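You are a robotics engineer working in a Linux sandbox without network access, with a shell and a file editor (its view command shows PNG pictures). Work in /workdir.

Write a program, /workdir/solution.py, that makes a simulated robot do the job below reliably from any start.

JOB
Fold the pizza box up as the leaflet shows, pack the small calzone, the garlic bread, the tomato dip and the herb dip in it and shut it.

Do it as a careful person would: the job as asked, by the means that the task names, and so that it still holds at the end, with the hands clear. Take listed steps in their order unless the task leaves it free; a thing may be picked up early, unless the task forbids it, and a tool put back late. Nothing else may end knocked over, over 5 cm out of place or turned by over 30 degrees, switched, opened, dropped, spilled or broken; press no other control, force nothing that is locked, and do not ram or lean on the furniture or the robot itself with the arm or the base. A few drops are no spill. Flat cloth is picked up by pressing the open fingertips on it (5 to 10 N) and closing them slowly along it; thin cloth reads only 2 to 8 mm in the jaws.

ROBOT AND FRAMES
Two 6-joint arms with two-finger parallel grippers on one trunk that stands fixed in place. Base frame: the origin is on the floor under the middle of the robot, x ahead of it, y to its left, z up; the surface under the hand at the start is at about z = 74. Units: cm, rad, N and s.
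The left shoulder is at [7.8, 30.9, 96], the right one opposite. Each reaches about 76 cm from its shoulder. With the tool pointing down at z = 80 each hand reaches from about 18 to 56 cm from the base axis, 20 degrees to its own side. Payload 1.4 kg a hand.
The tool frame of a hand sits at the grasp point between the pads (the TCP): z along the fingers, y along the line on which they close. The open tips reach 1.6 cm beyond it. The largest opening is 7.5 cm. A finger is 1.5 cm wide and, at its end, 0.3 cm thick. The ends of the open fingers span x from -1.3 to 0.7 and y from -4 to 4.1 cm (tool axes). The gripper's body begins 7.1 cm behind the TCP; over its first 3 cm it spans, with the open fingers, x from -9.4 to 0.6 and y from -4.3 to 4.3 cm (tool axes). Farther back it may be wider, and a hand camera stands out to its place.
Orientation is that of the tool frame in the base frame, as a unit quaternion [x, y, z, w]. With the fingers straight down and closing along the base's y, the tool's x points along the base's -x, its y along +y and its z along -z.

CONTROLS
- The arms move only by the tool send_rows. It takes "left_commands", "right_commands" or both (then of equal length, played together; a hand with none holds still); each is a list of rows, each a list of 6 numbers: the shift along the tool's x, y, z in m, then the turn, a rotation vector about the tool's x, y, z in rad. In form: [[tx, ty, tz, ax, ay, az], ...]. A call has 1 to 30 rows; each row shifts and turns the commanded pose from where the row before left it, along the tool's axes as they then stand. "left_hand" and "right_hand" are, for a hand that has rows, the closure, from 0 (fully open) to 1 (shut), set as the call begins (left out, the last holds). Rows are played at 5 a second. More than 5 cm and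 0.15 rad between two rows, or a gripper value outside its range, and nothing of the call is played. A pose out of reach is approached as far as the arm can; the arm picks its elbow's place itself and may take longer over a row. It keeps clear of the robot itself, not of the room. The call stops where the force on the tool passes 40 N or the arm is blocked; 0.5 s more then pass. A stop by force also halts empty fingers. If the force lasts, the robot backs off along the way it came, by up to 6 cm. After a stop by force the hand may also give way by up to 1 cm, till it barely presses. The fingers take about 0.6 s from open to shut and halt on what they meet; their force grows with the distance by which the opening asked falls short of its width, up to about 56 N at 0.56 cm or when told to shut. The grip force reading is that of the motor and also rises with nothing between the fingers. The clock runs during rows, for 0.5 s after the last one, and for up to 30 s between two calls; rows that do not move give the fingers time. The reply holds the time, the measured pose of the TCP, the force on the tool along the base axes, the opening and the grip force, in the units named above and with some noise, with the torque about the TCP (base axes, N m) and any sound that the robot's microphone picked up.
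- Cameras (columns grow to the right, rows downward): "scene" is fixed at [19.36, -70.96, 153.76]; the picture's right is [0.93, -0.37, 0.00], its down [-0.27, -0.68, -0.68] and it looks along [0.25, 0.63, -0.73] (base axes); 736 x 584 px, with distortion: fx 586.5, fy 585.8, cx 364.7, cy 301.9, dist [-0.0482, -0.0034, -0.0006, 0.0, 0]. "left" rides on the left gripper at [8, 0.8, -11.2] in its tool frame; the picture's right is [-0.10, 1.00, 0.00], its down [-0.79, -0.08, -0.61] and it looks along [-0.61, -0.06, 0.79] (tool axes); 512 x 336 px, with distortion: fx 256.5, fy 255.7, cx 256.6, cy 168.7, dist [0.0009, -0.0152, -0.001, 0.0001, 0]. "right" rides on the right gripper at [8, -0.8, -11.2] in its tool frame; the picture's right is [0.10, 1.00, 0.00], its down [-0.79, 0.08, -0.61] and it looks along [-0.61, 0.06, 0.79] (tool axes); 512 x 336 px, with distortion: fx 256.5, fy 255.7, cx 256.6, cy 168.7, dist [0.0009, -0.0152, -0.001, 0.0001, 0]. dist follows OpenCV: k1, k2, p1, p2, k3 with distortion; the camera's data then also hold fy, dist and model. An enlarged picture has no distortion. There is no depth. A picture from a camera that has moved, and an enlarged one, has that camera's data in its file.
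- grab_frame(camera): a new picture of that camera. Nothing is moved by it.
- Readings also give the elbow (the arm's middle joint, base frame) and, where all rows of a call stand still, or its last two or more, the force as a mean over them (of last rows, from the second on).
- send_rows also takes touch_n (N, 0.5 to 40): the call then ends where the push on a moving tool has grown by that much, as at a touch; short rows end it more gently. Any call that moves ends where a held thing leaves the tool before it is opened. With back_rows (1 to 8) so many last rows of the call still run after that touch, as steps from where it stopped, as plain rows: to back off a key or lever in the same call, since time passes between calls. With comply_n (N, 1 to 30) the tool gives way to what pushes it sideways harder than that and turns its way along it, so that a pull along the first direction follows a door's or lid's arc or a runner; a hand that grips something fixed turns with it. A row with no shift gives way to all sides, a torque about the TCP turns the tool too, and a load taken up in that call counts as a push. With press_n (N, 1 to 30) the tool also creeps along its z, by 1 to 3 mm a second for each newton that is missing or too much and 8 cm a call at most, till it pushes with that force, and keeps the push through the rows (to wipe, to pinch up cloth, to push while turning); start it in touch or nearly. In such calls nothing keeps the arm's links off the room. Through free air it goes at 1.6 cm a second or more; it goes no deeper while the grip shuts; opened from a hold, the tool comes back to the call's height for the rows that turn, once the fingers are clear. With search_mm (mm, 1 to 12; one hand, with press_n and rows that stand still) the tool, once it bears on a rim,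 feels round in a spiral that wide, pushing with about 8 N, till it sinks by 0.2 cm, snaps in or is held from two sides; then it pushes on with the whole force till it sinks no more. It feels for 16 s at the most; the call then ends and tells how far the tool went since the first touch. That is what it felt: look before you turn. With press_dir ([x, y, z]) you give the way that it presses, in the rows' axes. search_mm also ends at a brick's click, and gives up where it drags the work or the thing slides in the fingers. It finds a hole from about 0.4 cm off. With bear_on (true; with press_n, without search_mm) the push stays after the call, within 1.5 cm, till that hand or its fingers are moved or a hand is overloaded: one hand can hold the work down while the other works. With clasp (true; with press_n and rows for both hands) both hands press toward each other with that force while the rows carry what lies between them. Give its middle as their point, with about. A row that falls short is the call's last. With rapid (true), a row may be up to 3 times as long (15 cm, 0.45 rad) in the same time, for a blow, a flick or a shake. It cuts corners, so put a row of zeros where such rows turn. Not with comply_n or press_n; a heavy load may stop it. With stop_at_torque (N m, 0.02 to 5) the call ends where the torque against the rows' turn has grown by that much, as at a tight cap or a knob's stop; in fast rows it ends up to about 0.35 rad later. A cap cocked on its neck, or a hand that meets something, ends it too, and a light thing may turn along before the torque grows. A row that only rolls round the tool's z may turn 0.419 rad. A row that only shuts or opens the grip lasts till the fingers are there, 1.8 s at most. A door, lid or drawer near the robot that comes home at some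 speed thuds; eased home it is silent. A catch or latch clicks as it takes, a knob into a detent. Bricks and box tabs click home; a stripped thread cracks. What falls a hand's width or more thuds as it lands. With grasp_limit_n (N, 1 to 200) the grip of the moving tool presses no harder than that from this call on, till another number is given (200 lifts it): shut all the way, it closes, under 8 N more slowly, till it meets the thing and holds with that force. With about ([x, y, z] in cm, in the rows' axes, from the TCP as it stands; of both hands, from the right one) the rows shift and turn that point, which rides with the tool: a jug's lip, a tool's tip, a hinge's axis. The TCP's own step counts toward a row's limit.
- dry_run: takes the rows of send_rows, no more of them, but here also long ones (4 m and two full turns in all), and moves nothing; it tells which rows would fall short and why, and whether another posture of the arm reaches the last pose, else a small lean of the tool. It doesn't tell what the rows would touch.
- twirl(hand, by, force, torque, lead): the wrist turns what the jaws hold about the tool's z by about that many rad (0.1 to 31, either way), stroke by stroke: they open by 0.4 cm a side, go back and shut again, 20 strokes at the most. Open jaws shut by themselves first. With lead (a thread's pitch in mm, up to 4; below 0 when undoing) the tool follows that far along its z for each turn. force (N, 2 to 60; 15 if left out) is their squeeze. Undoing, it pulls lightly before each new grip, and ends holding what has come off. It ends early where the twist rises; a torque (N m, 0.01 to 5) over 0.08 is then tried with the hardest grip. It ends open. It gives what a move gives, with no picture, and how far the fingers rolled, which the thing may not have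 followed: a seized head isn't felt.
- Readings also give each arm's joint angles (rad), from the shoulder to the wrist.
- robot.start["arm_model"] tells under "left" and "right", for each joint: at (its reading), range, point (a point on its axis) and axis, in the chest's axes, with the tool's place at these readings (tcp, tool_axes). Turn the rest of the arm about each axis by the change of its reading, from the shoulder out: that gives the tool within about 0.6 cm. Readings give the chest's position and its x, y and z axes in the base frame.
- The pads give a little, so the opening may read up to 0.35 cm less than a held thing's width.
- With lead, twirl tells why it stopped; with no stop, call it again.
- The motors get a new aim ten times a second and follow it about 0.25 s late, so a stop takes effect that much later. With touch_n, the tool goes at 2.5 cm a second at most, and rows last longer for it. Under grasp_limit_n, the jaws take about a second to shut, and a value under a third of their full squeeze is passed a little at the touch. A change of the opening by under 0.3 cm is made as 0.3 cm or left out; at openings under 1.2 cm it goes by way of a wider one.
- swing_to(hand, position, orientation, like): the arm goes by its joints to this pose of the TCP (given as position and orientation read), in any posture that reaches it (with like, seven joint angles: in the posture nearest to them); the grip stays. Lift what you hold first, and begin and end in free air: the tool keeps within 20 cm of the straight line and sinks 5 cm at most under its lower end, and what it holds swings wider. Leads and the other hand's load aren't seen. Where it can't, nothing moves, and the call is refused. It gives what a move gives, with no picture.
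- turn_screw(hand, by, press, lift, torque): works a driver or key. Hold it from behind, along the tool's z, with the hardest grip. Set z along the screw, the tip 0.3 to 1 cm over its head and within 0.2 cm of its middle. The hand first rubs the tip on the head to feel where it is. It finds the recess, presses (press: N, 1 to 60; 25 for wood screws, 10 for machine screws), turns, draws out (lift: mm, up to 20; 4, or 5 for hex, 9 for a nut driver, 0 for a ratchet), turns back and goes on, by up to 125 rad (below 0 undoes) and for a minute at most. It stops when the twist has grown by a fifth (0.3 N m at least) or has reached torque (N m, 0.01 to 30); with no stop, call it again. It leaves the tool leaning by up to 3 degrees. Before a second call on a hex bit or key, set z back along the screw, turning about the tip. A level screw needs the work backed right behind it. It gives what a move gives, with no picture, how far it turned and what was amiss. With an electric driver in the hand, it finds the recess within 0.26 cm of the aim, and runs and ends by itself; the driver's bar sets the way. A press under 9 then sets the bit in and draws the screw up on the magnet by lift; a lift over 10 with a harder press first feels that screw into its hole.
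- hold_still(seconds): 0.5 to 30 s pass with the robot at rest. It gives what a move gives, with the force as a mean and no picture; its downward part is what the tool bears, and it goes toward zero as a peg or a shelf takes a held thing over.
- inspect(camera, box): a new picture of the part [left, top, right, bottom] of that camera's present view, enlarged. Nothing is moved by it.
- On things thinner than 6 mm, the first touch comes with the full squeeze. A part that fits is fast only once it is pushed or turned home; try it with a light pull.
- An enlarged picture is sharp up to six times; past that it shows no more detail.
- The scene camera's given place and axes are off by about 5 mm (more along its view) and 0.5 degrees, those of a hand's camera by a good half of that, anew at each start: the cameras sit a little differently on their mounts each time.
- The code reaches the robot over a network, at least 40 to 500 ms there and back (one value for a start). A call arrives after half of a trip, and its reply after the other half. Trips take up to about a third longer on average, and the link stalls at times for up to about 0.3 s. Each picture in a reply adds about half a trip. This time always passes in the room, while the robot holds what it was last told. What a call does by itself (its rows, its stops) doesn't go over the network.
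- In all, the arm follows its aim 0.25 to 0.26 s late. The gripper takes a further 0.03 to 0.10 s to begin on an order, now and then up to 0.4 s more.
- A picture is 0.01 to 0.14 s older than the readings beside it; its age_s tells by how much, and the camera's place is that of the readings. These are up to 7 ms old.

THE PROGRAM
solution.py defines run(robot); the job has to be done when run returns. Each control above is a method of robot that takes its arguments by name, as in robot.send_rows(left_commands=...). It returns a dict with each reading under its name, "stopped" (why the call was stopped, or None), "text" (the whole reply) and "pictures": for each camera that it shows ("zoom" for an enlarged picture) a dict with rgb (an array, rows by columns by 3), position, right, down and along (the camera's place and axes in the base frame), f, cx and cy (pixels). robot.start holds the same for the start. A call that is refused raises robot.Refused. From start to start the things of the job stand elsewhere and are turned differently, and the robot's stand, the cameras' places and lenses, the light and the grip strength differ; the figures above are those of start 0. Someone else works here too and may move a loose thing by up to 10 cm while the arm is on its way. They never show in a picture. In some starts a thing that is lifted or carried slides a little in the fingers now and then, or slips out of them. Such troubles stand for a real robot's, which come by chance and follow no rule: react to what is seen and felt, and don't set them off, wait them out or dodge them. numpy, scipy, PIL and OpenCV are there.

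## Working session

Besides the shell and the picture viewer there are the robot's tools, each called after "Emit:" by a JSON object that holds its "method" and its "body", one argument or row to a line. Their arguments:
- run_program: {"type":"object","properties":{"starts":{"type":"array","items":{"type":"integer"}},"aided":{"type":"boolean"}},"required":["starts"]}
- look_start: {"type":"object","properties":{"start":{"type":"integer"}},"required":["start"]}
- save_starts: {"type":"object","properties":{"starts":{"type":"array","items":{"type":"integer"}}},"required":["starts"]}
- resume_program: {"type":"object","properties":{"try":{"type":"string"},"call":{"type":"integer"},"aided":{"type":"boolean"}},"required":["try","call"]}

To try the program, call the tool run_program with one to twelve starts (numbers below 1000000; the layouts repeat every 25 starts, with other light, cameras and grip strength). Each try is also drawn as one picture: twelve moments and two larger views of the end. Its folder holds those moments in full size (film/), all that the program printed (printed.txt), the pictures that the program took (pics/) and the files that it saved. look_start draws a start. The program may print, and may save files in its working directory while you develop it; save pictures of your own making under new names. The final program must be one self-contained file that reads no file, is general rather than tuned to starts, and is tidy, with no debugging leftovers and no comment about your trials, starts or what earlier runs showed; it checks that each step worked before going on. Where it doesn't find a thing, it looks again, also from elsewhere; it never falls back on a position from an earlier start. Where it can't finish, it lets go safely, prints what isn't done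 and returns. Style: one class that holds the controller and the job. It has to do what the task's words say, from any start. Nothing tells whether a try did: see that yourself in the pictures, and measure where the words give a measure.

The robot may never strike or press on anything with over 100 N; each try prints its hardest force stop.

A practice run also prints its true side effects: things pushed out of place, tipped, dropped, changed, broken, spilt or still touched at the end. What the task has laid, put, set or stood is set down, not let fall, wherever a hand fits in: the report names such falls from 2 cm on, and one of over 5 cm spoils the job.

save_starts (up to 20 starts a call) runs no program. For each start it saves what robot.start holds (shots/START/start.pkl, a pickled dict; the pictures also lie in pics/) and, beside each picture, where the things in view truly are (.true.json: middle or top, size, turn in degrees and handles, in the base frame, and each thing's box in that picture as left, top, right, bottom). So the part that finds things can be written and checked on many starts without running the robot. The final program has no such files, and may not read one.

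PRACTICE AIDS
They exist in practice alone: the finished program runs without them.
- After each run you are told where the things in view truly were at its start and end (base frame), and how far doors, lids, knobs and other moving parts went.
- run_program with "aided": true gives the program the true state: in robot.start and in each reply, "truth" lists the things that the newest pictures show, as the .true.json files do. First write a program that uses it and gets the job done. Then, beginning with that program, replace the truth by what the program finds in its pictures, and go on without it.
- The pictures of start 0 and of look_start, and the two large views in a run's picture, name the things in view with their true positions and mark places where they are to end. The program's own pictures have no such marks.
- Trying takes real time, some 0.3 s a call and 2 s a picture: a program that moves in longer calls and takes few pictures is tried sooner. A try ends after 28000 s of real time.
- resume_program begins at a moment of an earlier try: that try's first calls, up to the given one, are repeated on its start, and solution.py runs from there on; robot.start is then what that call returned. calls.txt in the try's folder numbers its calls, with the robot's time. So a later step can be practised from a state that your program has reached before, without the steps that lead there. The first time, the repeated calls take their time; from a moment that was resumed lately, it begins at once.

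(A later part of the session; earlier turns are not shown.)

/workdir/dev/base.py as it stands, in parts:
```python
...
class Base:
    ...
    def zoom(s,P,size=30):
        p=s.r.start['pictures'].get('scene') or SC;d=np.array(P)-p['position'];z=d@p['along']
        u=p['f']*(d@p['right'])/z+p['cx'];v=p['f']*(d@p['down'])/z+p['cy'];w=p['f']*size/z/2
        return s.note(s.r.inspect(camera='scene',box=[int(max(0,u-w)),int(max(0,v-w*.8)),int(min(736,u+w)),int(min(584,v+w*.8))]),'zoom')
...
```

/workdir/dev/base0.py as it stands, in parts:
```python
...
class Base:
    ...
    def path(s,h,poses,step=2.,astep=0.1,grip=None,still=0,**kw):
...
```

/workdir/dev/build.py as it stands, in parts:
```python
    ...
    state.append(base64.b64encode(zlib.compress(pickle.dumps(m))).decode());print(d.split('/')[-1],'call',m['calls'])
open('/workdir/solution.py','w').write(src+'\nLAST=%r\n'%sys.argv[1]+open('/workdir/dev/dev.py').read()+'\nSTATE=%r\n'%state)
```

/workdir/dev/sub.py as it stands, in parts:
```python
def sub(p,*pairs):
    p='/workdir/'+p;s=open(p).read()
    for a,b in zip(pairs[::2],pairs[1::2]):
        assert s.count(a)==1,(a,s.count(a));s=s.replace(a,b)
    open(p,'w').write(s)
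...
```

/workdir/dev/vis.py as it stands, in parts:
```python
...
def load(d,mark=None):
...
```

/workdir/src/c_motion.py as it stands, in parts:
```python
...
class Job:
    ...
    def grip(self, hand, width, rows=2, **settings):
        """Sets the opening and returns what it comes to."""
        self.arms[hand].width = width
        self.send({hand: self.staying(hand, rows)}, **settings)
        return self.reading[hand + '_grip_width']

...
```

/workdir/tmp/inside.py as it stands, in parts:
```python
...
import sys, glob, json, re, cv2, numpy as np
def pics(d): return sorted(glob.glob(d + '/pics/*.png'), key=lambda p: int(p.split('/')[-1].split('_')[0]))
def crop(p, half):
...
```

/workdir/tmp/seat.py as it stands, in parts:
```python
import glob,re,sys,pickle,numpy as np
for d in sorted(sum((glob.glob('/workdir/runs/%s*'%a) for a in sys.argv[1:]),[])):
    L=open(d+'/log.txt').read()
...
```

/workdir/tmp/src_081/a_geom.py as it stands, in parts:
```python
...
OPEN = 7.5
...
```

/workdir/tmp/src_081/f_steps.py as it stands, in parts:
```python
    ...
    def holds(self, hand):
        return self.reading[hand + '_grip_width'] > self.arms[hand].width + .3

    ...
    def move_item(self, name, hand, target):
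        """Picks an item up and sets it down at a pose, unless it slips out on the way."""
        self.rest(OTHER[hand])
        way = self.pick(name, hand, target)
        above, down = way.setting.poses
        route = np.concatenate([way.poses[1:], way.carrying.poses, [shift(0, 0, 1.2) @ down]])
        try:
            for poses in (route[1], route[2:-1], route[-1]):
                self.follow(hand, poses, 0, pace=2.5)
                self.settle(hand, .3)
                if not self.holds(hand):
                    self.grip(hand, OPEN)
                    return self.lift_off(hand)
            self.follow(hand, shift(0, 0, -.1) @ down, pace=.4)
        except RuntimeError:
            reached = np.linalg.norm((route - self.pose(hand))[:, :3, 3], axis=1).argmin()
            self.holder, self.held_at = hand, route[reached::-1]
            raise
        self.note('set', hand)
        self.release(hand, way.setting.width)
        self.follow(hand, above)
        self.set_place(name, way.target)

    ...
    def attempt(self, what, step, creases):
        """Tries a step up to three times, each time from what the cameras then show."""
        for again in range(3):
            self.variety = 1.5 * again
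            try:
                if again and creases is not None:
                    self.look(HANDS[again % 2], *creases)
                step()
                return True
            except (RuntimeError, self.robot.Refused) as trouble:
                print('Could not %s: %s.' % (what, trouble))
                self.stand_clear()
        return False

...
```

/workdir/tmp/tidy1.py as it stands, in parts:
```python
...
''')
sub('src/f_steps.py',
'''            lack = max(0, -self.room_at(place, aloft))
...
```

View /workdir/tmp/in_081.png

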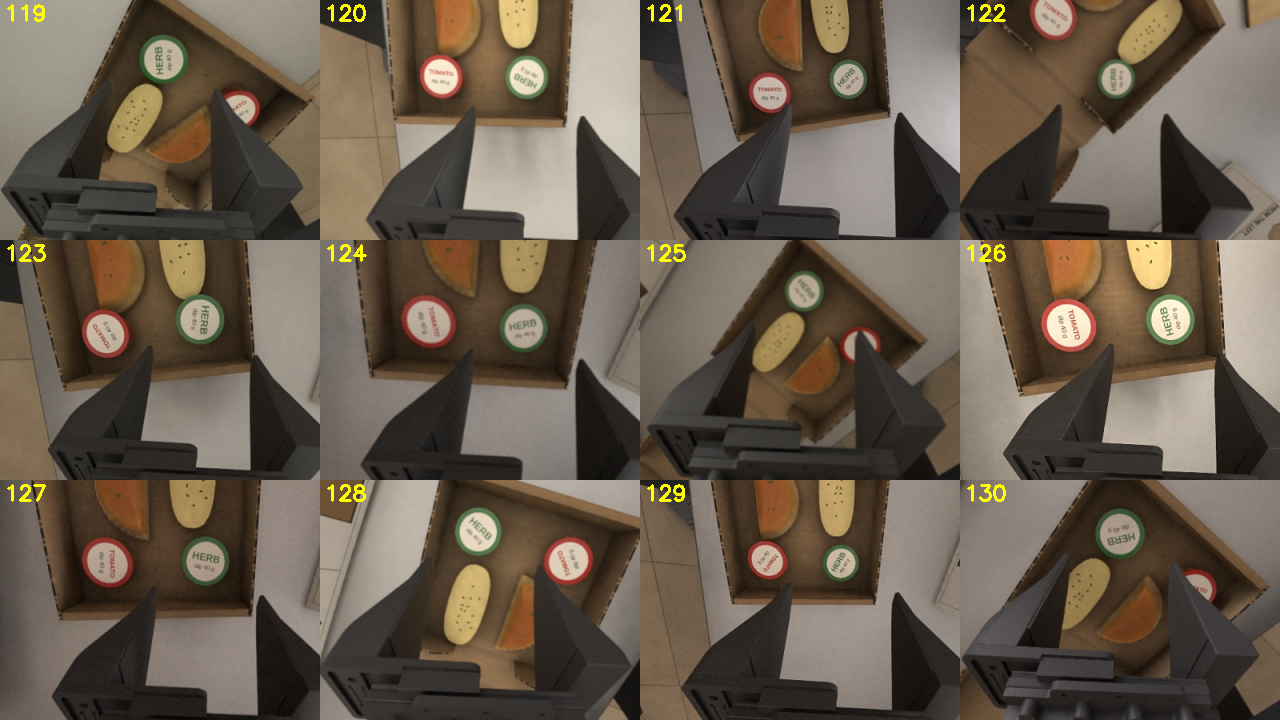

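View /workdir/tmp/end_081.png

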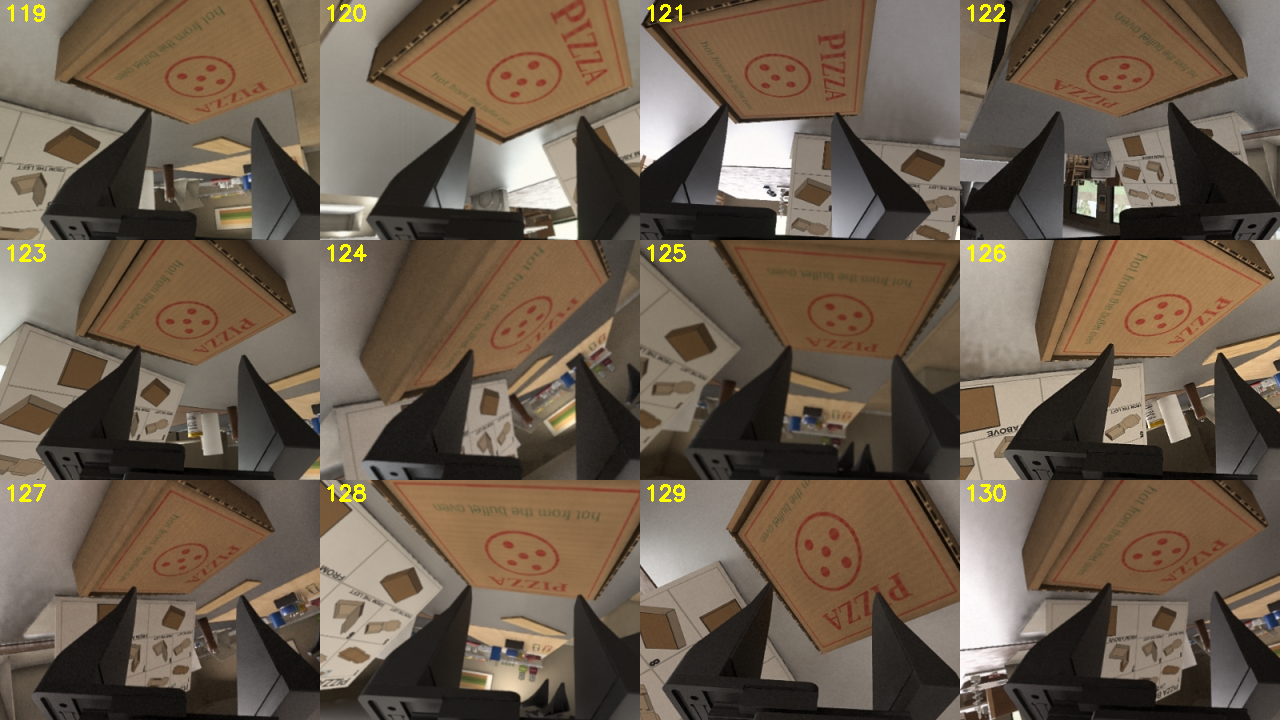

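```bash
cd /workdir && cat > tmp/seq.py <<'EOF'
# seq.py RUN : the order of pictures (L/R = a look at the box, l/r = a single hand picture, s = scene)
import sys, glob
for d in sorted(glob.glob('runs/%s*' % sys.argv[1])):
    P = sorted((int(p.split('/')[-1].split('_')[0]), p.split('_')[-1][:-4]) for p in glob.glob(d + '/pics/*.png'))
    z = {k for k, c in P if c == 'zoom'}
    s = ''.join(c[0].upper() if k - 1 in z else c[0] for k, c in P if c != 'zoom' and k + 1 not in z)
    print(d[-3:], s[s.index('rrrrrrrrr') + 9:])
EOF
python3 tmp/seq.py 081; python3 - <<'EOF'
import glob, json, numpy as np
d='/workdir/runs/081_start126'
T={int(l.split()[0]):l.split()[1] for l in open(d+'/calls.txt')}
z=sorted(int(p.split('/')[-1].split('_')[0]) for p in glob.glob(d+'/pics/*zoom.png'))
for k in z:
    if 560<float(T[k])<900:
        o=[]
        for p in sorted(glob.glob(d+'/pics/%03d_*.json'%(k-1))+glob.glob(d+'/pics/%03d_*.json'%(k+1))):
            j=json.load(open(p)); o.append((p.split('_')[-1][0],np.round(j['position']).astype(int).tolist()))
        print(k,T[k],*o)
EOF
```

```text
119 rsrlllrrRLLLLLLLRRRRRRRRRRLLRLRRRRRLLLrLLLLLLLLLRllLlllLlrrrrRrrrRrRLRRR
120 rsrlllrrrrrRLLLLLLLRRRRRRRRRRRLLRLRRRRRLLLLLLLLLLLLLRllLlllLlrrRrrrRrRLRRRR
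121 rsrlllrrrrrrrrRLLLLLLLRRRRRRRRRrLLRLRRRRRLLLLLLLLLLLLRlllllllLlllLlrrRrrrRrRLRRR
122 rsrlllrrrrrrrLRRRRRRRLLLLLLLLLLRRLRLLlLLRRRRRRRRRRRRLllLlllLlrrRrrrRrLRLLL
123 rsrlllrrrrrrrrRLLLLLLLRRRRRRRRRRLlRLRRRRRLLLLLLLLLLLLRllLlllllLlrrRrrrRrRLRRR
124 rsrlllrrrrrrrrRLLLLLLLRRRRRRRRRRLLRLRRRRRLLLLLLLLLLLLRllLlllLlrrRrrrRrRLRRR
125 rsrlllrrrrrrrrRLLLLLLLlLRrRRRrRRRRRRLLRLRRRRRLLLLLLLLLLLLRllLlllLlrrRrrrRrRLRRR
126 rsrlllrrRLLLLLLLRRRRrRRRRRRLLRLRRRRRLLLLLLLLLLLLRllLlllLlrrRrrrRrrrRrRLRRR
127 rsrlllrrrrrRLLLLLLLRRRRRRRRRRLLRLRRRRRLLLLLLLLLLLLRllLlllLlrrRrrrRrRLRRR
128 rsrlllrrrrrRLLLLLLLRRRRRRRRRRLLRLRRRRRLLLLLLLLLLLLRllLlllLlrrRrrrRrRLRRR
129 rsrlllrrrrrRLLLLLLLRRRRlRRRRRRLLRLRRRRRLLLLLLLLLLLLLRllLlllLlrrRrrrRrRLRRR
130 rsrlllrrrrrrrrRLLLLLLLRRRRRRRRRRLLRLRRRRRrLLLLLLLLLLLLRllLlllLlrrRrrrRrRLRRR
503 600.0 ('l', [21, 44, 104]) ('r', [43, -16, 99])
517 616.4 ('r', [34, -15, 85]) ('l', [43, 22, 90])
549 655.1 ('r', [34, -15, 85]) ('l', [44, 10, 99])
569 674.4 ('l', [31, -5, 87]) ('r', [37, -30, 89])
604 711.7 ('r', [31, -18, 90]) ('l', [48, 13, 86])
617 727.8 ('l', [21, 44, 104]) ('r', [24, -19, 98])
633 738.5 ('l', [34, 17, 80]) ('r', [35, -21, 94])
659 763.6 ('l', [34, 17, 80]) ('r', [32, -32, 93])
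760 854.0 ('l', [21, 44, 105]) ('r', [40, -34, 95])
783 889.8 ('l', [21, 44, 105]) ('r', [21, -17, 95])Traceback (most recent call last):
  File "<stdin>", line 6, in <module>
KeyError: 1321
```

```bash
cd /workdir && python3 - <<'EOF'
import glob, cv2, numpy as np
def lone(s):
    P = sorted((int(p.split('/')[-1].split('_')[0]), p) for p in glob.glob('runs/081_start%d/pics/*.png'%s))
    z = {k for k, p in P if 'zoom' in p}
    return [(k,p) for k, p in P if k not in z and k-1 not in z and k+1 not in z]
L=[]
for s,sel in ((126,lone(126)[-9:-1]),(123,lone(123)[-11:-7])):
    for k,p in sel:
        im=cv2.resize(cv2.imread(p),(320,210),interpolation=cv2.INTER_AREA); cv2.putText(im,'%d/%d'%(s,k),(4,18),0,.55,(0,255,255),2); L.append(im)
cv2.imwrite('tmp/m.png',np.vstack([np.hstack(L[i:i+4]) for i in range(0,12,4)]))
EOF
```

```text
(no output)
```

View /workdir/tmp/m.png

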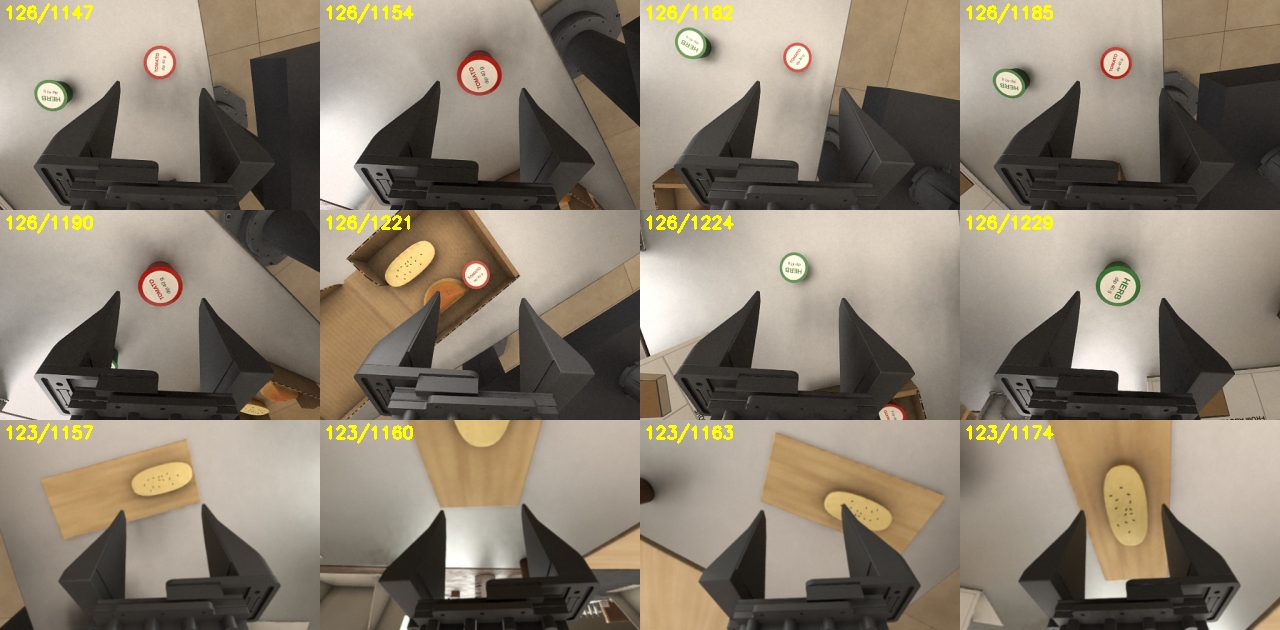

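```bash
cd /workdir && python3 - <<'EOF'
import sys; sys.path.insert(0,'/workdir/dev')
from sub import sub
sub('src/f_steps.py',
'''                if not self.holds(hand):
                    self.grip(hand, OPEN)
''','''                if not self.holds(hand):
                    print('The %s slipped out of the fingers.' % name)
                    self.grip(hand, OPEN)
''',
'''            except (RuntimeError, self.robot.Refused) as trouble:''',
'''            except (RuntimeError, ValueError, self.robot.Refused) as trouble:''')
EOF
python3 dev/build.py shut && rm -rf tmp/src_082 && cp -r src tmp/src_082
```

```text
(no output)
```

Emit:
{"method": "run_program", "body": {
  "starts": [131,132,133,134,135,136,137,138,139,140,141,142],
  "aided": true
}}

```text
start 131: the program ran to its end; ended at 1979 s after 1338 calls; force stops 0; side effects: none; picture: runs/082_start131/film.png
truly, at the start (base frame, cm): pizza box middle [31.5, -8.5, 74.1], turned -2.0 degrees; small calzone middle [55.9, 38.9, 76.5], turned 147.0 degrees; pizza box inside top [31.5, -8.3, 74.3], turned -2.0 degrees; garlic bread middle [45.0, 46.3, 76.2], turned 147.0 degrees; tomato dip middle [33.7, -37.1, 75.5], turned 66.0 degrees; herb dip middle [29.2, -46.7, 75.5], turned 54.0 degrees; pizza box front wall middle [31.2, -21.1, 74.1], turned to -0.0 degrees (shut 90.0, open 0.0); pizza box wall top middle [31.1, -23.9, 74.1], turned to -0.0 degrees (shut 90.0, open 0.0); pizza box inner wall middle [31.0, -26.6, 74.1], turned to 0.0 degrees (shut 90.0, open 0.0); pizza box right front ear middle [43.3, -21.6, 74.1], turned to -0.0 degrees (shut 90.0, open 0.0); pizza box left front ear middle [19.1, -20.9, 74.1], turned to -0.0 degrees (shut 90.0, open 0.0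); pizza box right side middle [43.6, -8.8, 74.1], turned to 0.0 degrees (shut 90.0, open 0.0); serving board middle [51.0, 42.3, 74.5], turned 57.0 degrees; pizza box left side middle [19.4, -8.2, 74.1], turned to 0.0 degrees (shut 90.0, open 0.0); pizza box lid flap middle [32.5, 27.9, 74.1], turned to 0.0 degrees (shut 90.0, open 0.0); pizza box back wall middle [31.9, 4.1, 74.1], turned to -0.0 degrees (shut 90.0, open 0.0)
truly, at the end (base frame, cm): pizza box wall top middle [40.7, -21.0, 79.1], turned to 86.8 degrees (shut 90.0, open 0.0); pizza box front wall middle [40.7, -21.3, 76.6], turned to 89.4 degrees (shut 90.0, open 0.0); pizza box inner wall middle [40.7, -20.6, 76.7], turned to 92.4 degrees (shut 90.0, open 0.0); pizza box lid flap middle [40.6, -20.1, 76.4], turned to 85.3 degrees (shut 90.0, open 0.0); serving board middle [51.0, 42.2, 74.5], turned 57.0 degrees; pizza box left side middle [30.3, -11.9, 76.6], turned to 89.6 degrees (shut 90.0, open 0.0); pizza box left lid wing middle [30.7, -11.4, 76.8], turned to 88.7 degrees (shut 90.0, open 0.0); pizza box lid middle [39.9, -10.4, 78.7], turned to 94.4 degrees (shut 90.0, open 0.0); pizza box right side middle [49.6, -10.4, 76.6], turned to 89.6 degrees (shut 90.0, open 0.0); pizza box back wall middle [39.2, -0.9, 76.6], turned to 87.5 degrees (shut 90.0, open 0.0)
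truly, parts that move: pizza box front wall turns from 90 (shut) to 0 (open) degrees: -0 at the start, -0 to 92.6 on the way, 89.4 at the end; pizza box wall top turns from 90 (shut) to 0 (open) degrees: -0 at the start, -1.4 to 97.7 on the way, 86.8 at the end; pizza box inner wall turns from 90 (shut) to 0 (open) degrees: 0 at the start, -1.4 to 110.8 on the way, 92.4 at the end; pizza box right front ear turns from 90 (shut) to 0 (open) degrees: -0 at the start, -31.9 to 140.2 on the way, 89.6 at the end; pizza box left front ear turns from 90 (shut) to 0 (open) degrees: -0 at the start, -32.8 to 141.7 on the way, 89.6 at the end; pizza box right side turns from 90 (shut) to 0 (open) degrees: 0 at the start, 0 to 145.5 on the way, 89.6 at the end; pizza box left side turns from 90 (shut) to 0 (open) degrees: 0 at the start, 0 to 143.5 on the way, 89.6 at the end; pizza box lid flap turns from 90 (shut) to 0 (open) degrees: 0 at the start, -21 to 113.9 on the way, 85.3 at the end

start 132: the program ran to its end; ended at 1596 s after 1476 calls; force stops 0; side effects: none; picture: runs/082_start132/film.png
truly, at the start (base frame, cm): pizza box middle [43.0, -11.2, 74.1], turned 19.0 degrees; small calzone middle [54.9, 40.9, 76.5], turned 138.0 degrees; pizza box inside top [43.0, -11.0, 74.3], turned 19.0 degrees; garlic bread middle [45.1, 49.8, 76.2], turned 138.0 degrees; tomato dip middle [31.5, -45.4, 75.5], turned -85.0 degrees; herb dip middle [56.1, -38.4, 75.5], turned -61.0 degrees; pizza box left side middle [31.6, -15.2, 74.1], turned to 0.0 degrees (shut 90.0, open 0.0); pizza box left front ear middle [35.8, -27.2, 74.1], turned to -0.0 degrees (shut 90.0, open 0.0); pizza box front wall middle [47.2, -23.1, 74.1], turned to -0.0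 degrees (shut 90.0, open 0.0); pizza box wall top middle [48.1, -25.7, 74.1], turned to -0.0 degrees (shut 90.0, open 0.0); pizza box left back ear middle [27.4, -3.3, 74.1], turned to 0.0 degrees (shut 90.0, open 0.0); serving board middle [50.5, 45.0, 74.5], turned 48.0 degrees; pizza box inner wall middle [49.0, -28.3, 74.1], turned to 0.0 degrees (shut 90.0, open 0.0); pizza box back wall middle [38.8, 0.7, 74.1], turned to -0.0 degrees (shut 90.0, open 0.0); pizza box right side middle [54.5, -7.2, 74.1], turned to 0.0 degrees (shut 90.0, open 0.0); pizza box right front ear middle [58.7, -19.2, 74.1], turned to -0.0 degrees (shut 90.0, open 0.0)
truly, at the end (base frame, cm): pizza box middle [39.3, -12.1, 74.1], turned 9.0 degrees; pizza box left front ear middle [34.2, -22.8, 76.6], turned to 89.6 degrees (shut 90.0, open 0.0); pizza box wall top middle [40.8, -21.8, 79.1], turned to 86.6 degrees (shut 90.0, open 0.0); pizza box front wall middle [40.9, -22.1, 76.6], turned to 89.4 degrees (shut 90.0, open 0.0); pizza box inner wall middle [40.8, -21.4, 76.7], turned to 92.6 degrees (shut 90.0, open 0.0); pizza box left side middle [29.7, -13.6, 76.6], turned to 89.6 degrees (shut 90.0, open 0.0); pizza box left lid wing middle [30.1, -13.1, 76.8], turned to 89.1 degrees (shut 90.0, open 0.0); serving board middle [50.4, 44.9, 74.5], turned 49.0 degrees; pizza box lid middle [39.2, -11.4, 78.7], turned to 94.4 degrees (shut 90.0, open 0.0); pizza box right lid wing middle [48.3, -10.2, 76.8], turned to 88.5 degrees (shut 90.0, open 0.0); pizza box right side middle [48.8, -10.5, 76.6], turned to 89.6 degrees (shut 90.0, open 0.0); pizza box left back ear middle [30.9, -3.4, 76.6], turned to 89.4 degrees (shut 90.0, open 0.0); pizza box back wall middle [37.7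, -1.9, 76.6], turned to 87.5 degrees (shut 90.0, open 0.0)
truly, parts that move: pizza box left side turns from 90 (shut) to 0 (open) degrees: 0 at the start, 0 to 143.3 on the way, 89.6 at the end; pizza box left front ear turns from 90 (shut) to 0 (open) degrees: -0 at the start, -32.3 to 137.1 on the way, 89.6 at the end; pizza box front wall turns from 90 (shut) to 0 (open) degrees: -0 at the start, -0 to 93.3 on the way, 89.4 at the end; pizza box wall top turns from 90 (shut) to 0 (open) degrees: -0 at the start, -1.3 to 98.3 on the way, 86.6 at the end; pizza box left back ear turns from 90 (shut) to 0 (open) degrees: 0 at the start, -16.9 to 147.4 on the way, 89.4 at the end; pizza box inner wall turns from 90 (shut) to 0 (open) degrees: 0 at the start, -1.4 to 109.2 on the way, 92.6 at the end; pizza box back wall turns from 90 (shut) to 0 (open) degrees: -0 at the start, -3.6 to 90.6 on the way, 87.5 at the end; pizza box right side turns from 90 (shut) to 0 (open) degrees: 0 at the start, 0 to 146.3 on the way, 89.6 at the end

start 133: the program ran to its end; ended at 1755 s after 1391 calls; force stops 1, the hardest at 40 N; side effects: none; picture: runs/082_start133/film.png
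truly, at the start (base frame, cm): pizza box middle [46.2, 8.3, 74.1], turned -16.0 degrees; small calzone middle [58.6, 55.3, 76.5], turned 144.0 degrees; pizza box inside top [46.2, 8.5, 74.3], turned -16.0 degrees; garlic bread middle [48.1, 63.1, 76.2], turned 144.0 degrees; tomato dip middle [72.5, -24.2, 75.5], turned -78.0 degrees; herb dip middle [49.0, -26.7, 75.5], turned 95.0 degrees; pizza box left front ear middle [31.1, -0.7, 74.1], turned to -0.0 degrees (shut 90.0, open 0.0); pizza box wall top middle [42.0, -6.5, 74.1], turned to -0.0 degrees (shut 90.0, open 0.0); pizza box inner wall middle [41.3, -9.2, 74.1], turned to 0.0 degrees (shut 90.0, open 0.0); pizza box front wall middle [42.8, -3.9, 74.1], turned to -0.0 degrees (shut 90.0, open 0.0); pizza box left side middle [34.5, 11.6, 74.1], turned to 0.0 degrees (shut 90.0, open 0.0); pizza box right front ear middle [54.4, -7.2, 74.1], turned to -0.0 degrees (shut 90.0, open 0.0); serving board middle [53.9, 58.9, 74.5], turned 54.0 degrees; pizza box left lid wing middle [42.2, 35.4, 74.1], turned to 0.0 degrees (shut 90.0, open 0.0); pizza box left back ear middle [37.9, 23.7, 74.1], turned to 0.0 degrees (shut 90.0, open 0.0); pizza box right side middle [57.9, 5.0, 74.1], turned to 0.0 degrees (shut 90.0, open 0.0)
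truly, at the end (base frame, cm): pizza box middle [40.1, -10.7, 74.1], turned 6.0 degrees; pizza box left front ear middle [34.5, -21.2, 76.6], turned to 89.6 degrees (shut 90.0, open 0.0); pizza box wall top middle [41.2, -20.5, 79.1], turned to 83.4 degrees (shut 90.0, open 0.0); pizza box front wall middle [41.3, -20.8, 76.6], turned to 89.5 degrees (shut 90.0, open 0.0); pizza box inner wall middle [41.2, -20.1, 76.7], turned to 95.7 degrees (shut 90.0, open 0.0); pizza box lid flap middle [41.1, -19.7, 76.4], turned to 85.3 degrees (shut 90.0, open 0.0); pizza box left side middle [30.5, -11.8, 76.6], turned to 89.6 degrees (shut 90.0, open 0.0); pizza box left lid wing middle [30.9, -11.3, 76.8], turned to 88.6 degrees (shut 90.0, open 0.0); pizza box lid middle [40.0, -10.0, 78.7], turned to 94.4 degrees (shut 90.0, open 0.0); pizza box right lid wing middle [49.2, -9.2, 76.8], turned to 88.6 degrees (shut 90.0, open 0.0); pizza box right side middle [49.7, -9.6, 76.6], turned to 89.6 degrees (shut 90.0, open 0.0); serving board middle [53.9, 58.9, 74.5], turned 54.0 degrees; pizza box back wall middle [38.9, -0.5, 76.6], turned to 87.5 degrees (shut 90.0, open 0.0)
truly, parts that move: pizza box left front ear turns from 90 (shut) to 0 (open) degrees: -0 at the start, -31.9 to 144.9 on the way, 89.6 at the end; pizza box wall top turns from 90 (shut) to 0 (open) degrees: -0 at the start, -1.4 to 98.3 on the way, 83.4 at the end; pizza box inner wall turns from 90 (shut) to 0 (open) degrees: 0 at the start, -1.5 to 110.9 on the way, 95.7 at the end; pizza box front wall turns from 90 (shut) to 0 (open) degrees: -0 at the start, -0 to 93.3 on the way, 89.5 at the end; pizza box left side turns from 90 (shut) to 0 (open) degrees: 0 at the start, 0 to 143.8 on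 the way, 89.6 at the end; pizza box right front ear turns from 90 (shut) to 0 (open) degrees: -0 at the start, -30.9 to 141.8 on the way, 89.6 at the end; pizza box left lid wing turns from 90 (shut) to 0 (open) degrees: 0 at the start, -0.2 to 149 on the way, 88.6 at the end; pizza box left back ear turns from 90 (shut) to 0 (open) degrees: 0 at the start, -18 to 152.4 on the way, 89.5 at the end
Could not roll the front wall: a move was stopped.

start 134: the program ran to its end; ended at 2038 s after 1665 calls; force stops 0; side effects: none; picture: runs/082_start134/film.png
truly, at the start (base frame, cm): pizza box middle [44.6, -3.1, 74.1], turned 24.0 degrees; small calzone middle [64.8, 44.2, 76.5], turned -100.0 degrees; pizza box inside top [44.5, -3.0, 74.3], turned 24.0 degrees; garlic bread middle [62.5, 31.2, 76.2], turned -100.0 degrees; tomato dip middle [58.7, -36.8, 75.5], turned 29.0 degrees; herb dip middle [43.4, -39.8, 75.5], turned -109.0 degrees; pizza box left front ear middle [38.8, -19.7, 74.1], turned to -0.0 degrees (shut 90.0, open 0.0); pizza box left side middle [33.5, -8.1, 74.1], turned to 0.0 degrees (shut 90.0, open 0.0); pizza box front wall middle [49.8, -14.6, 74.1], turned to -0.0 degrees (shut 90.0, open 0.0); pizza box wall top middle [50.9, -17.2, 74.1], turned to -0.0 degrees (shut 90.0, open 0.0); pizza box inner wall middle [52.1, -19.7, 74.1], turned to 0.0 degrees (shut 90.0, open 0.0); pizza box lid flap middle [29.6, 30.0, 74.1], turned to 0.0 degrees (shut 90.0, open 0.0); pizza box left back ear middle [28.4, 3.3, 74.1], turned to 0.0 degrees (shut 90.0, open 0.0); pizza box back wall middle [39.4, 8.4, 74.1], turned to -0.0 degrees (shut 90.0, open 0.0); pizza box right front ear middle [60.9, -9.7, 74.1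], turned to -0.0 degrees (shut 90.0, open 0.0); pizza box right side middle [55.6, 1.9, 74.1], turned to 0.0 degrees (shut 90.0, open 0.0)
truly, at the end (base frame, cm): pizza box middle [39.8, -10.8, 74.1], turned 7.0 degrees; pizza box left front ear middle [34.3, -21.3, 76.6], turned to 89.6 degrees (shut 90.0, open 0.0); pizza box wall top middle [41.0, -20.5, 79.1], turned to 88.7 degrees (shut 90.0, open 0.0); pizza box front wall middle [41.0, -20.9, 76.6], turned to 89.4 degrees (shut 90.0, open 0.0); pizza box inner wall middle [40.9, -20.2, 76.7], turned to 90.5 degrees (shut 90.0, open 0.0); pizza box lid flap middle [40.9, -19.7, 76.4], turned to 85.3 degrees (shut 90.0, open 0.0); pizza box left side middle [30.2, -11.9, 76.6], turned to 89.6 degrees (shut 90.0, open 0.0); pizza box left lid wing middle [30.5, -11.4, 76.8], turned to 88.3 degrees (shut 90.0, open 0.0); pizza box lid middle [39.7, -10.1, 78.7], turned to 94.4 degrees (shut 90.0, open 0.0); pizza box right side middle [49.4, -9.6, 76.6], turned to 89.6 degrees (shut 90.0, open 0.0); serving board middle [61.1, 37.8, 74.5], turned 170.0 degrees; pizza box left back ear middle [31.7, -1.8, 76.6], turned to 89.5 degrees (shut 90.0, open 0.0); pizza box back wall middle [38.5, -0.6, 76.6], turned to 87.5 degrees (shut 90.0, open 0.0)
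truly, parts that move: pizza box left front ear turns from 90 (shut) to 0 (open) degrees: -0 at the start, -32.1 to 138.9 on the way, 89.6 at the end; pizza box left side turns from 90 (shut) to 0 (open) degrees: 0 at the start, 0 to 142.5 on the way, 89.6 at the end; pizza box front wall turns from 90 (shut) to 0 (open) degrees: -0 at the start, -0 to 93 on the way, 89.4 at the end; pizza box wall top turns from 90 (shut) to 0 (open) degrees: -0 at the start, -1.6 to 98.3 on the way, 88.7 at the end; pizza box inner wall turns from 90 (shut) to 0 (open) degrees: 0 at the start, -1.7 to 109.2 on the way, 90.5 at the end; pizza box lid flap turns from 90 (shut) to 0 (open) degrees: 0 at the start, -19.8 to 112.8 on the way, 85.3 at the end; pizza box left back ear turns from 90 (shut) to 0 (open) degrees: 0 at the start, -13.9 to 152.9 on the way, 89.5 at the end; pizza box back wall turns from 90 (shut) to 0 (open) degrees: -0 at the start, -3.9 to 90.6 on the way, 87.5 at the end
Could not pack the calzone: the calzone cannot be taken.

start 135: the program ran to its end; ended at 1918 s after 1406 calls; force stops 0; side effects: none; picture: runs/082_start135/film.png
truly, at the start (base frame, cm): pizza box middle [45.8, -5.3, 74.1], turned -13.0 degrees; small calzone middle [61.8, 41.9, 76.5], turned 139.0 degrees; pizza box inside top [45.9, -5.1, 74.3], turned -13.0 degrees; garlic bread middle [51.9, 50.7, 76.2], turned 139.0 degrees; tomato dip middle [36.9, -32.8, 75.5], turned 127.0 degrees; herb dip middle [54.3, -40.0, 75.5], turned -11.0 degrees; pizza box left front ear middle [31.1, -14.9, 74.1], turned to -0.0 degrees (shut 90.0, open 0.0); pizza box left side middle [34.0, -2.5, 74.1], turned to 0.0 degrees (shut 90.0, open 0.0); pizza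 box front wall middle [42.9, -17.6, 74.1], turned to -0.0 degrees (shut 90.0, open 0.0); pizza box wall top middle [42.2, -20.3, 74.1], turned to -0.0 degrees (shut 90.0, open 0.0); pizza box inner wall middle [41.6, -23.0, 74.1], turned to 0.0 degrees (shut 90.0, open 0.0); pizza box left back ear middle [37.0, 9.7, 74.1], turned to 0.0 degrees (shut 90.0, open 0.0); pizza box back wall middle [48.8, 7.0, 74.1], turned to -0.0 degrees (shut 90.0, open 0.0); pizza box right front ear middle [54.6, -20.5, 74.1], turned to -0.0 degrees (shut 90.0, open 0.0); pizza box right side middle [57.6, -8.1, 74.1], turned to 0.0 degrees (shut 90.0, open 0.0); pizza box left lid wing middle [40.8, 21.6, 74.1], turned to 0.0 degrees (shut 90.0, open 0.0)
truly, at the end (base frame, cm): pizza box middle [39.6, -11.9, 74.1], turned 3.0 degrees; pizza box left front ear middle [33.4, -22.1, 76.6], turned to 89.6 degrees (shut 90.0, open 0.0); pizza box wall top middle [40.2, -21.7, 79.1], turned to 89.4 degrees (shut 90.0, open 0.0); pizza box front wall middle [40.2, -22.1, 76.6], turned to 89.4 degrees (shut 90.0, open 0.0); pizza box inner wall middle [40.1, -21.4, 76.6], turned to 89.9 degrees (shut 90.0, open 0.0); pizza box lid flap middle [40.1, -20.9, 76.4], turned to 85.1 degrees (shut 90.0, open 0.0); pizza box right front ear middle [46.9, -21.3, 76.6], turned to 89.6 degrees (shut 90.0, open 0.0); pizza box left side middle [29.9, -12.5, 76.6], turned to 89.6 degrees (shut 90.0, open 0.0); pizza box left lid wing middle [30.3, -12.0, 76.8], turned to 89.4 degrees (shut 90.0, open 0.0); pizza box lid middle [39.5, -11.2, 78.7], turned to 94.4 degrees (shut 90.0, open 0.0); serving board middle [57.4, 46.0, 74.5], turned 49.0 degrees; pizza box right lid wing middle [48.8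, -10.9, 76.8], turned to 88.2 degrees (shut 90.0, open 0.0); pizza box right side middle [49.2, -11.3, 76.6], turned to 89.6 degrees (shut 90.0, open 0.0); pizza box back wall middle [38.9, -1.7, 76.6], turned to 87.5 degrees (shut 90.0, open 0.0); pizza box right back ear middle [45.9, -1.6, 76.6], turned to 89.4 degrees (shut 90.0, open 0.0)
truly, parts that move: pizza box left front ear turns from 90 (shut) to 0 (open) degrees: -0 at the start, -32.5 to 142.9 on the way, 89.6 at the end; pizza box left side turns from 90 (shut) to 0 (open) degrees: 0 at the start, 0 to 143.4 on the way, 89.6 at the end; pizza box front wall turns from 90 (shut) to 0 (open) degrees: -0 at the start, -0 to 92.6 on the way, 89.4 at the end; pizza box wall top turns from 90 (shut) to 0 (open) degrees: -0 at the start, -1.4 to 98.2 on the way, 89.4 at the end; pizza box inner wall turns from 90 (shut) to 0 (open) degrees: 0 at the start, -1.5 to 108 on the way, 89.9 at the end; pizza box left back ear turns from 90 (shut) to 0 (open) degrees: 0 at the start, -17.1 to 150.9 on the way, 89.4 at the end; pizza box back wall turns from 90 (shut) to 0 (open) degrees: -0 at the start, -2.3 to 90.6 on the way, 87.5 at the end; pizza box right front ear turns from 90 (shut) to 0 (open) degrees: -0 at the start, -30.8 to 140.8 on the way, 89.6 at the end

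start 136: the program ran to its end; ended at 2419 s after 1618 calls; force stops 0; side effects: none; picture: runs/082_start136/film.png
truly, at the start (base frame, cm): pizza box middle [41.2, 2.2, 74.1], turned -12.0 degrees; small calzone middle [40.4, 51.6, 76.5], turned 30.0 degrees; pizza box inside top [41.3, 2.4, 74.3], turned -12.0 degrees; garlic bread middle [51.8, 58.2, 76.2], turned 30.0 degrees; tomato dip middle [58.5, -38.2, 75.5], turned 24.0 degrees; herb dip middle [31.3, -37.3, 75.5], turned 16.0 degrees; serving board middle [45.6, 54.6, 74.5], turned -60.0 degrees; pizza box lid flap middle [49.1, 37.7, 74.1], turned to 0.0 degrees (shut 90.0, open 0.0); pizza box left lid wing middle [35.8, 29.1, 74.1], turned to 0.0 degrees (shut 90.0, open 0.0); pizza box inner wall middle [37.3, -15.5, 74.1], turned to 0.0 degrees (shut 90.0, open 0.0); pizza box wall top middle [37.9, -12.8, 74.1], turned to -0.0 degrees (shut 90.0, open 0.0); pizza box lid middle [46.6, 26.4, 74.1], turned to 0.0 degrees (shut 90.0, open 0.0); pizza box front wall middle [38.5, -10.1, 74.1], turned to -0.0 degrees (shut 90.0, open 0.0); pizza box left front ear middle [26.7, -7.6, 74.1], turned to -0.0 degrees (shut 90.0, open 0.0); pizza box right front ear middle [50.3, -12.8, 74.1], turned to -0.0 degrees (shut 90.0, open 0.0); pizza box left back ear middle [32.1, 17.1, 74.1], turned to 0.0 degrees (shut 90.0, open 0.0)
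truly, at the end (base frame, cm): pizza box middle [41.7, -11.5, 74.1], turned 6.0 degrees; pizza box wall top middle [42.7, -21.3, 79.1], turned to 87.0 degrees (shut 90.0, open 0.0); pizza box front wall middle [42.7, -21.6, 76.6], turned to 89.4 degrees (shut 90.0, open 0.0); pizza box inner wall middle [42.6, -20.9, 76.7], turned to 92.1 degrees (shut 90.0, open 0.0); pizza box lid flap middle [42.6, -20.5, 76.4], turned to 85.3 degrees (shut 90.0, open 0.0); serving board middle [45.6, 54.6, 74.5], turned -60.0 degrees; pizza box left side middle [32.1, -12.4, 76.6], turned to 89.6 degrees (shut 90.0, open 0.0); pizza box left lid wing middle [32.4, -11.9, 76.8], turned to 87.9 degrees (shut 90.0, open 0.0); pizza box lid middle [41.6, -10.8, 78.7], turned to 94.4 degrees (shut 90.0, open 0.0); pizza box right side middle [51.3, -10.6, 76.6], turned to 89.6 degrees (shut 90.0, open 0.0); pizza box left back ear middle [33.9, -2.4, 76.6], turned to 89.5 degrees (shut 90.0, open 0.0); pizza box back wall middle [40.7, -1.3, 76.6], turned to 87.5 degrees (shut 90.0, open 0.0)
truly, parts that move: pizza box lid flap turns from 90 (shut) to 0 (open) degrees: 0 at the start, -17.5 to 112.1 on the way, 85.3 at the end; pizza box left lid wing turns from 90 (shut) to 0 (open) degrees: 0 at the start, -0.2 to 140 on the way, 87.9 at the end; pizza box inner wall turns from 90 (shut) to 0 (open) degrees: 0 at the start, -1.5 to 109 on the way, 92.1 at the end; pizza box wall top turns from 90 (shut) to 0 (open) degrees: -0 at the start, -1.3 to 98.3 on the way, 87 at the end; pizza box lid turns from 90 (shut) to 0 (open) degrees: 0 at the start, -1.5 to 94.4 on the way, 94.4 at the end; pizza box front wall turns from 90 (shut) to 0 (open) degrees: -0 at the start, -0 to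 93.8 on the way, 89.4 at the end; pizza box left front ear turns from 90 (shut) to 0 (open) degrees: -0 at the start, -32.5 to 143.1 on the way, 89.6 at the end; pizza box right front ear turns from 90 (shut) to 0 (open) degrees: -0 at the start, -30.4 to 141.8 on the way, 89.6 at the end

start 137: the program ran to its end; ended at 1546 s after 1368 calls; force stops 0; side effects: none; picture: runs/082_start137/film.png
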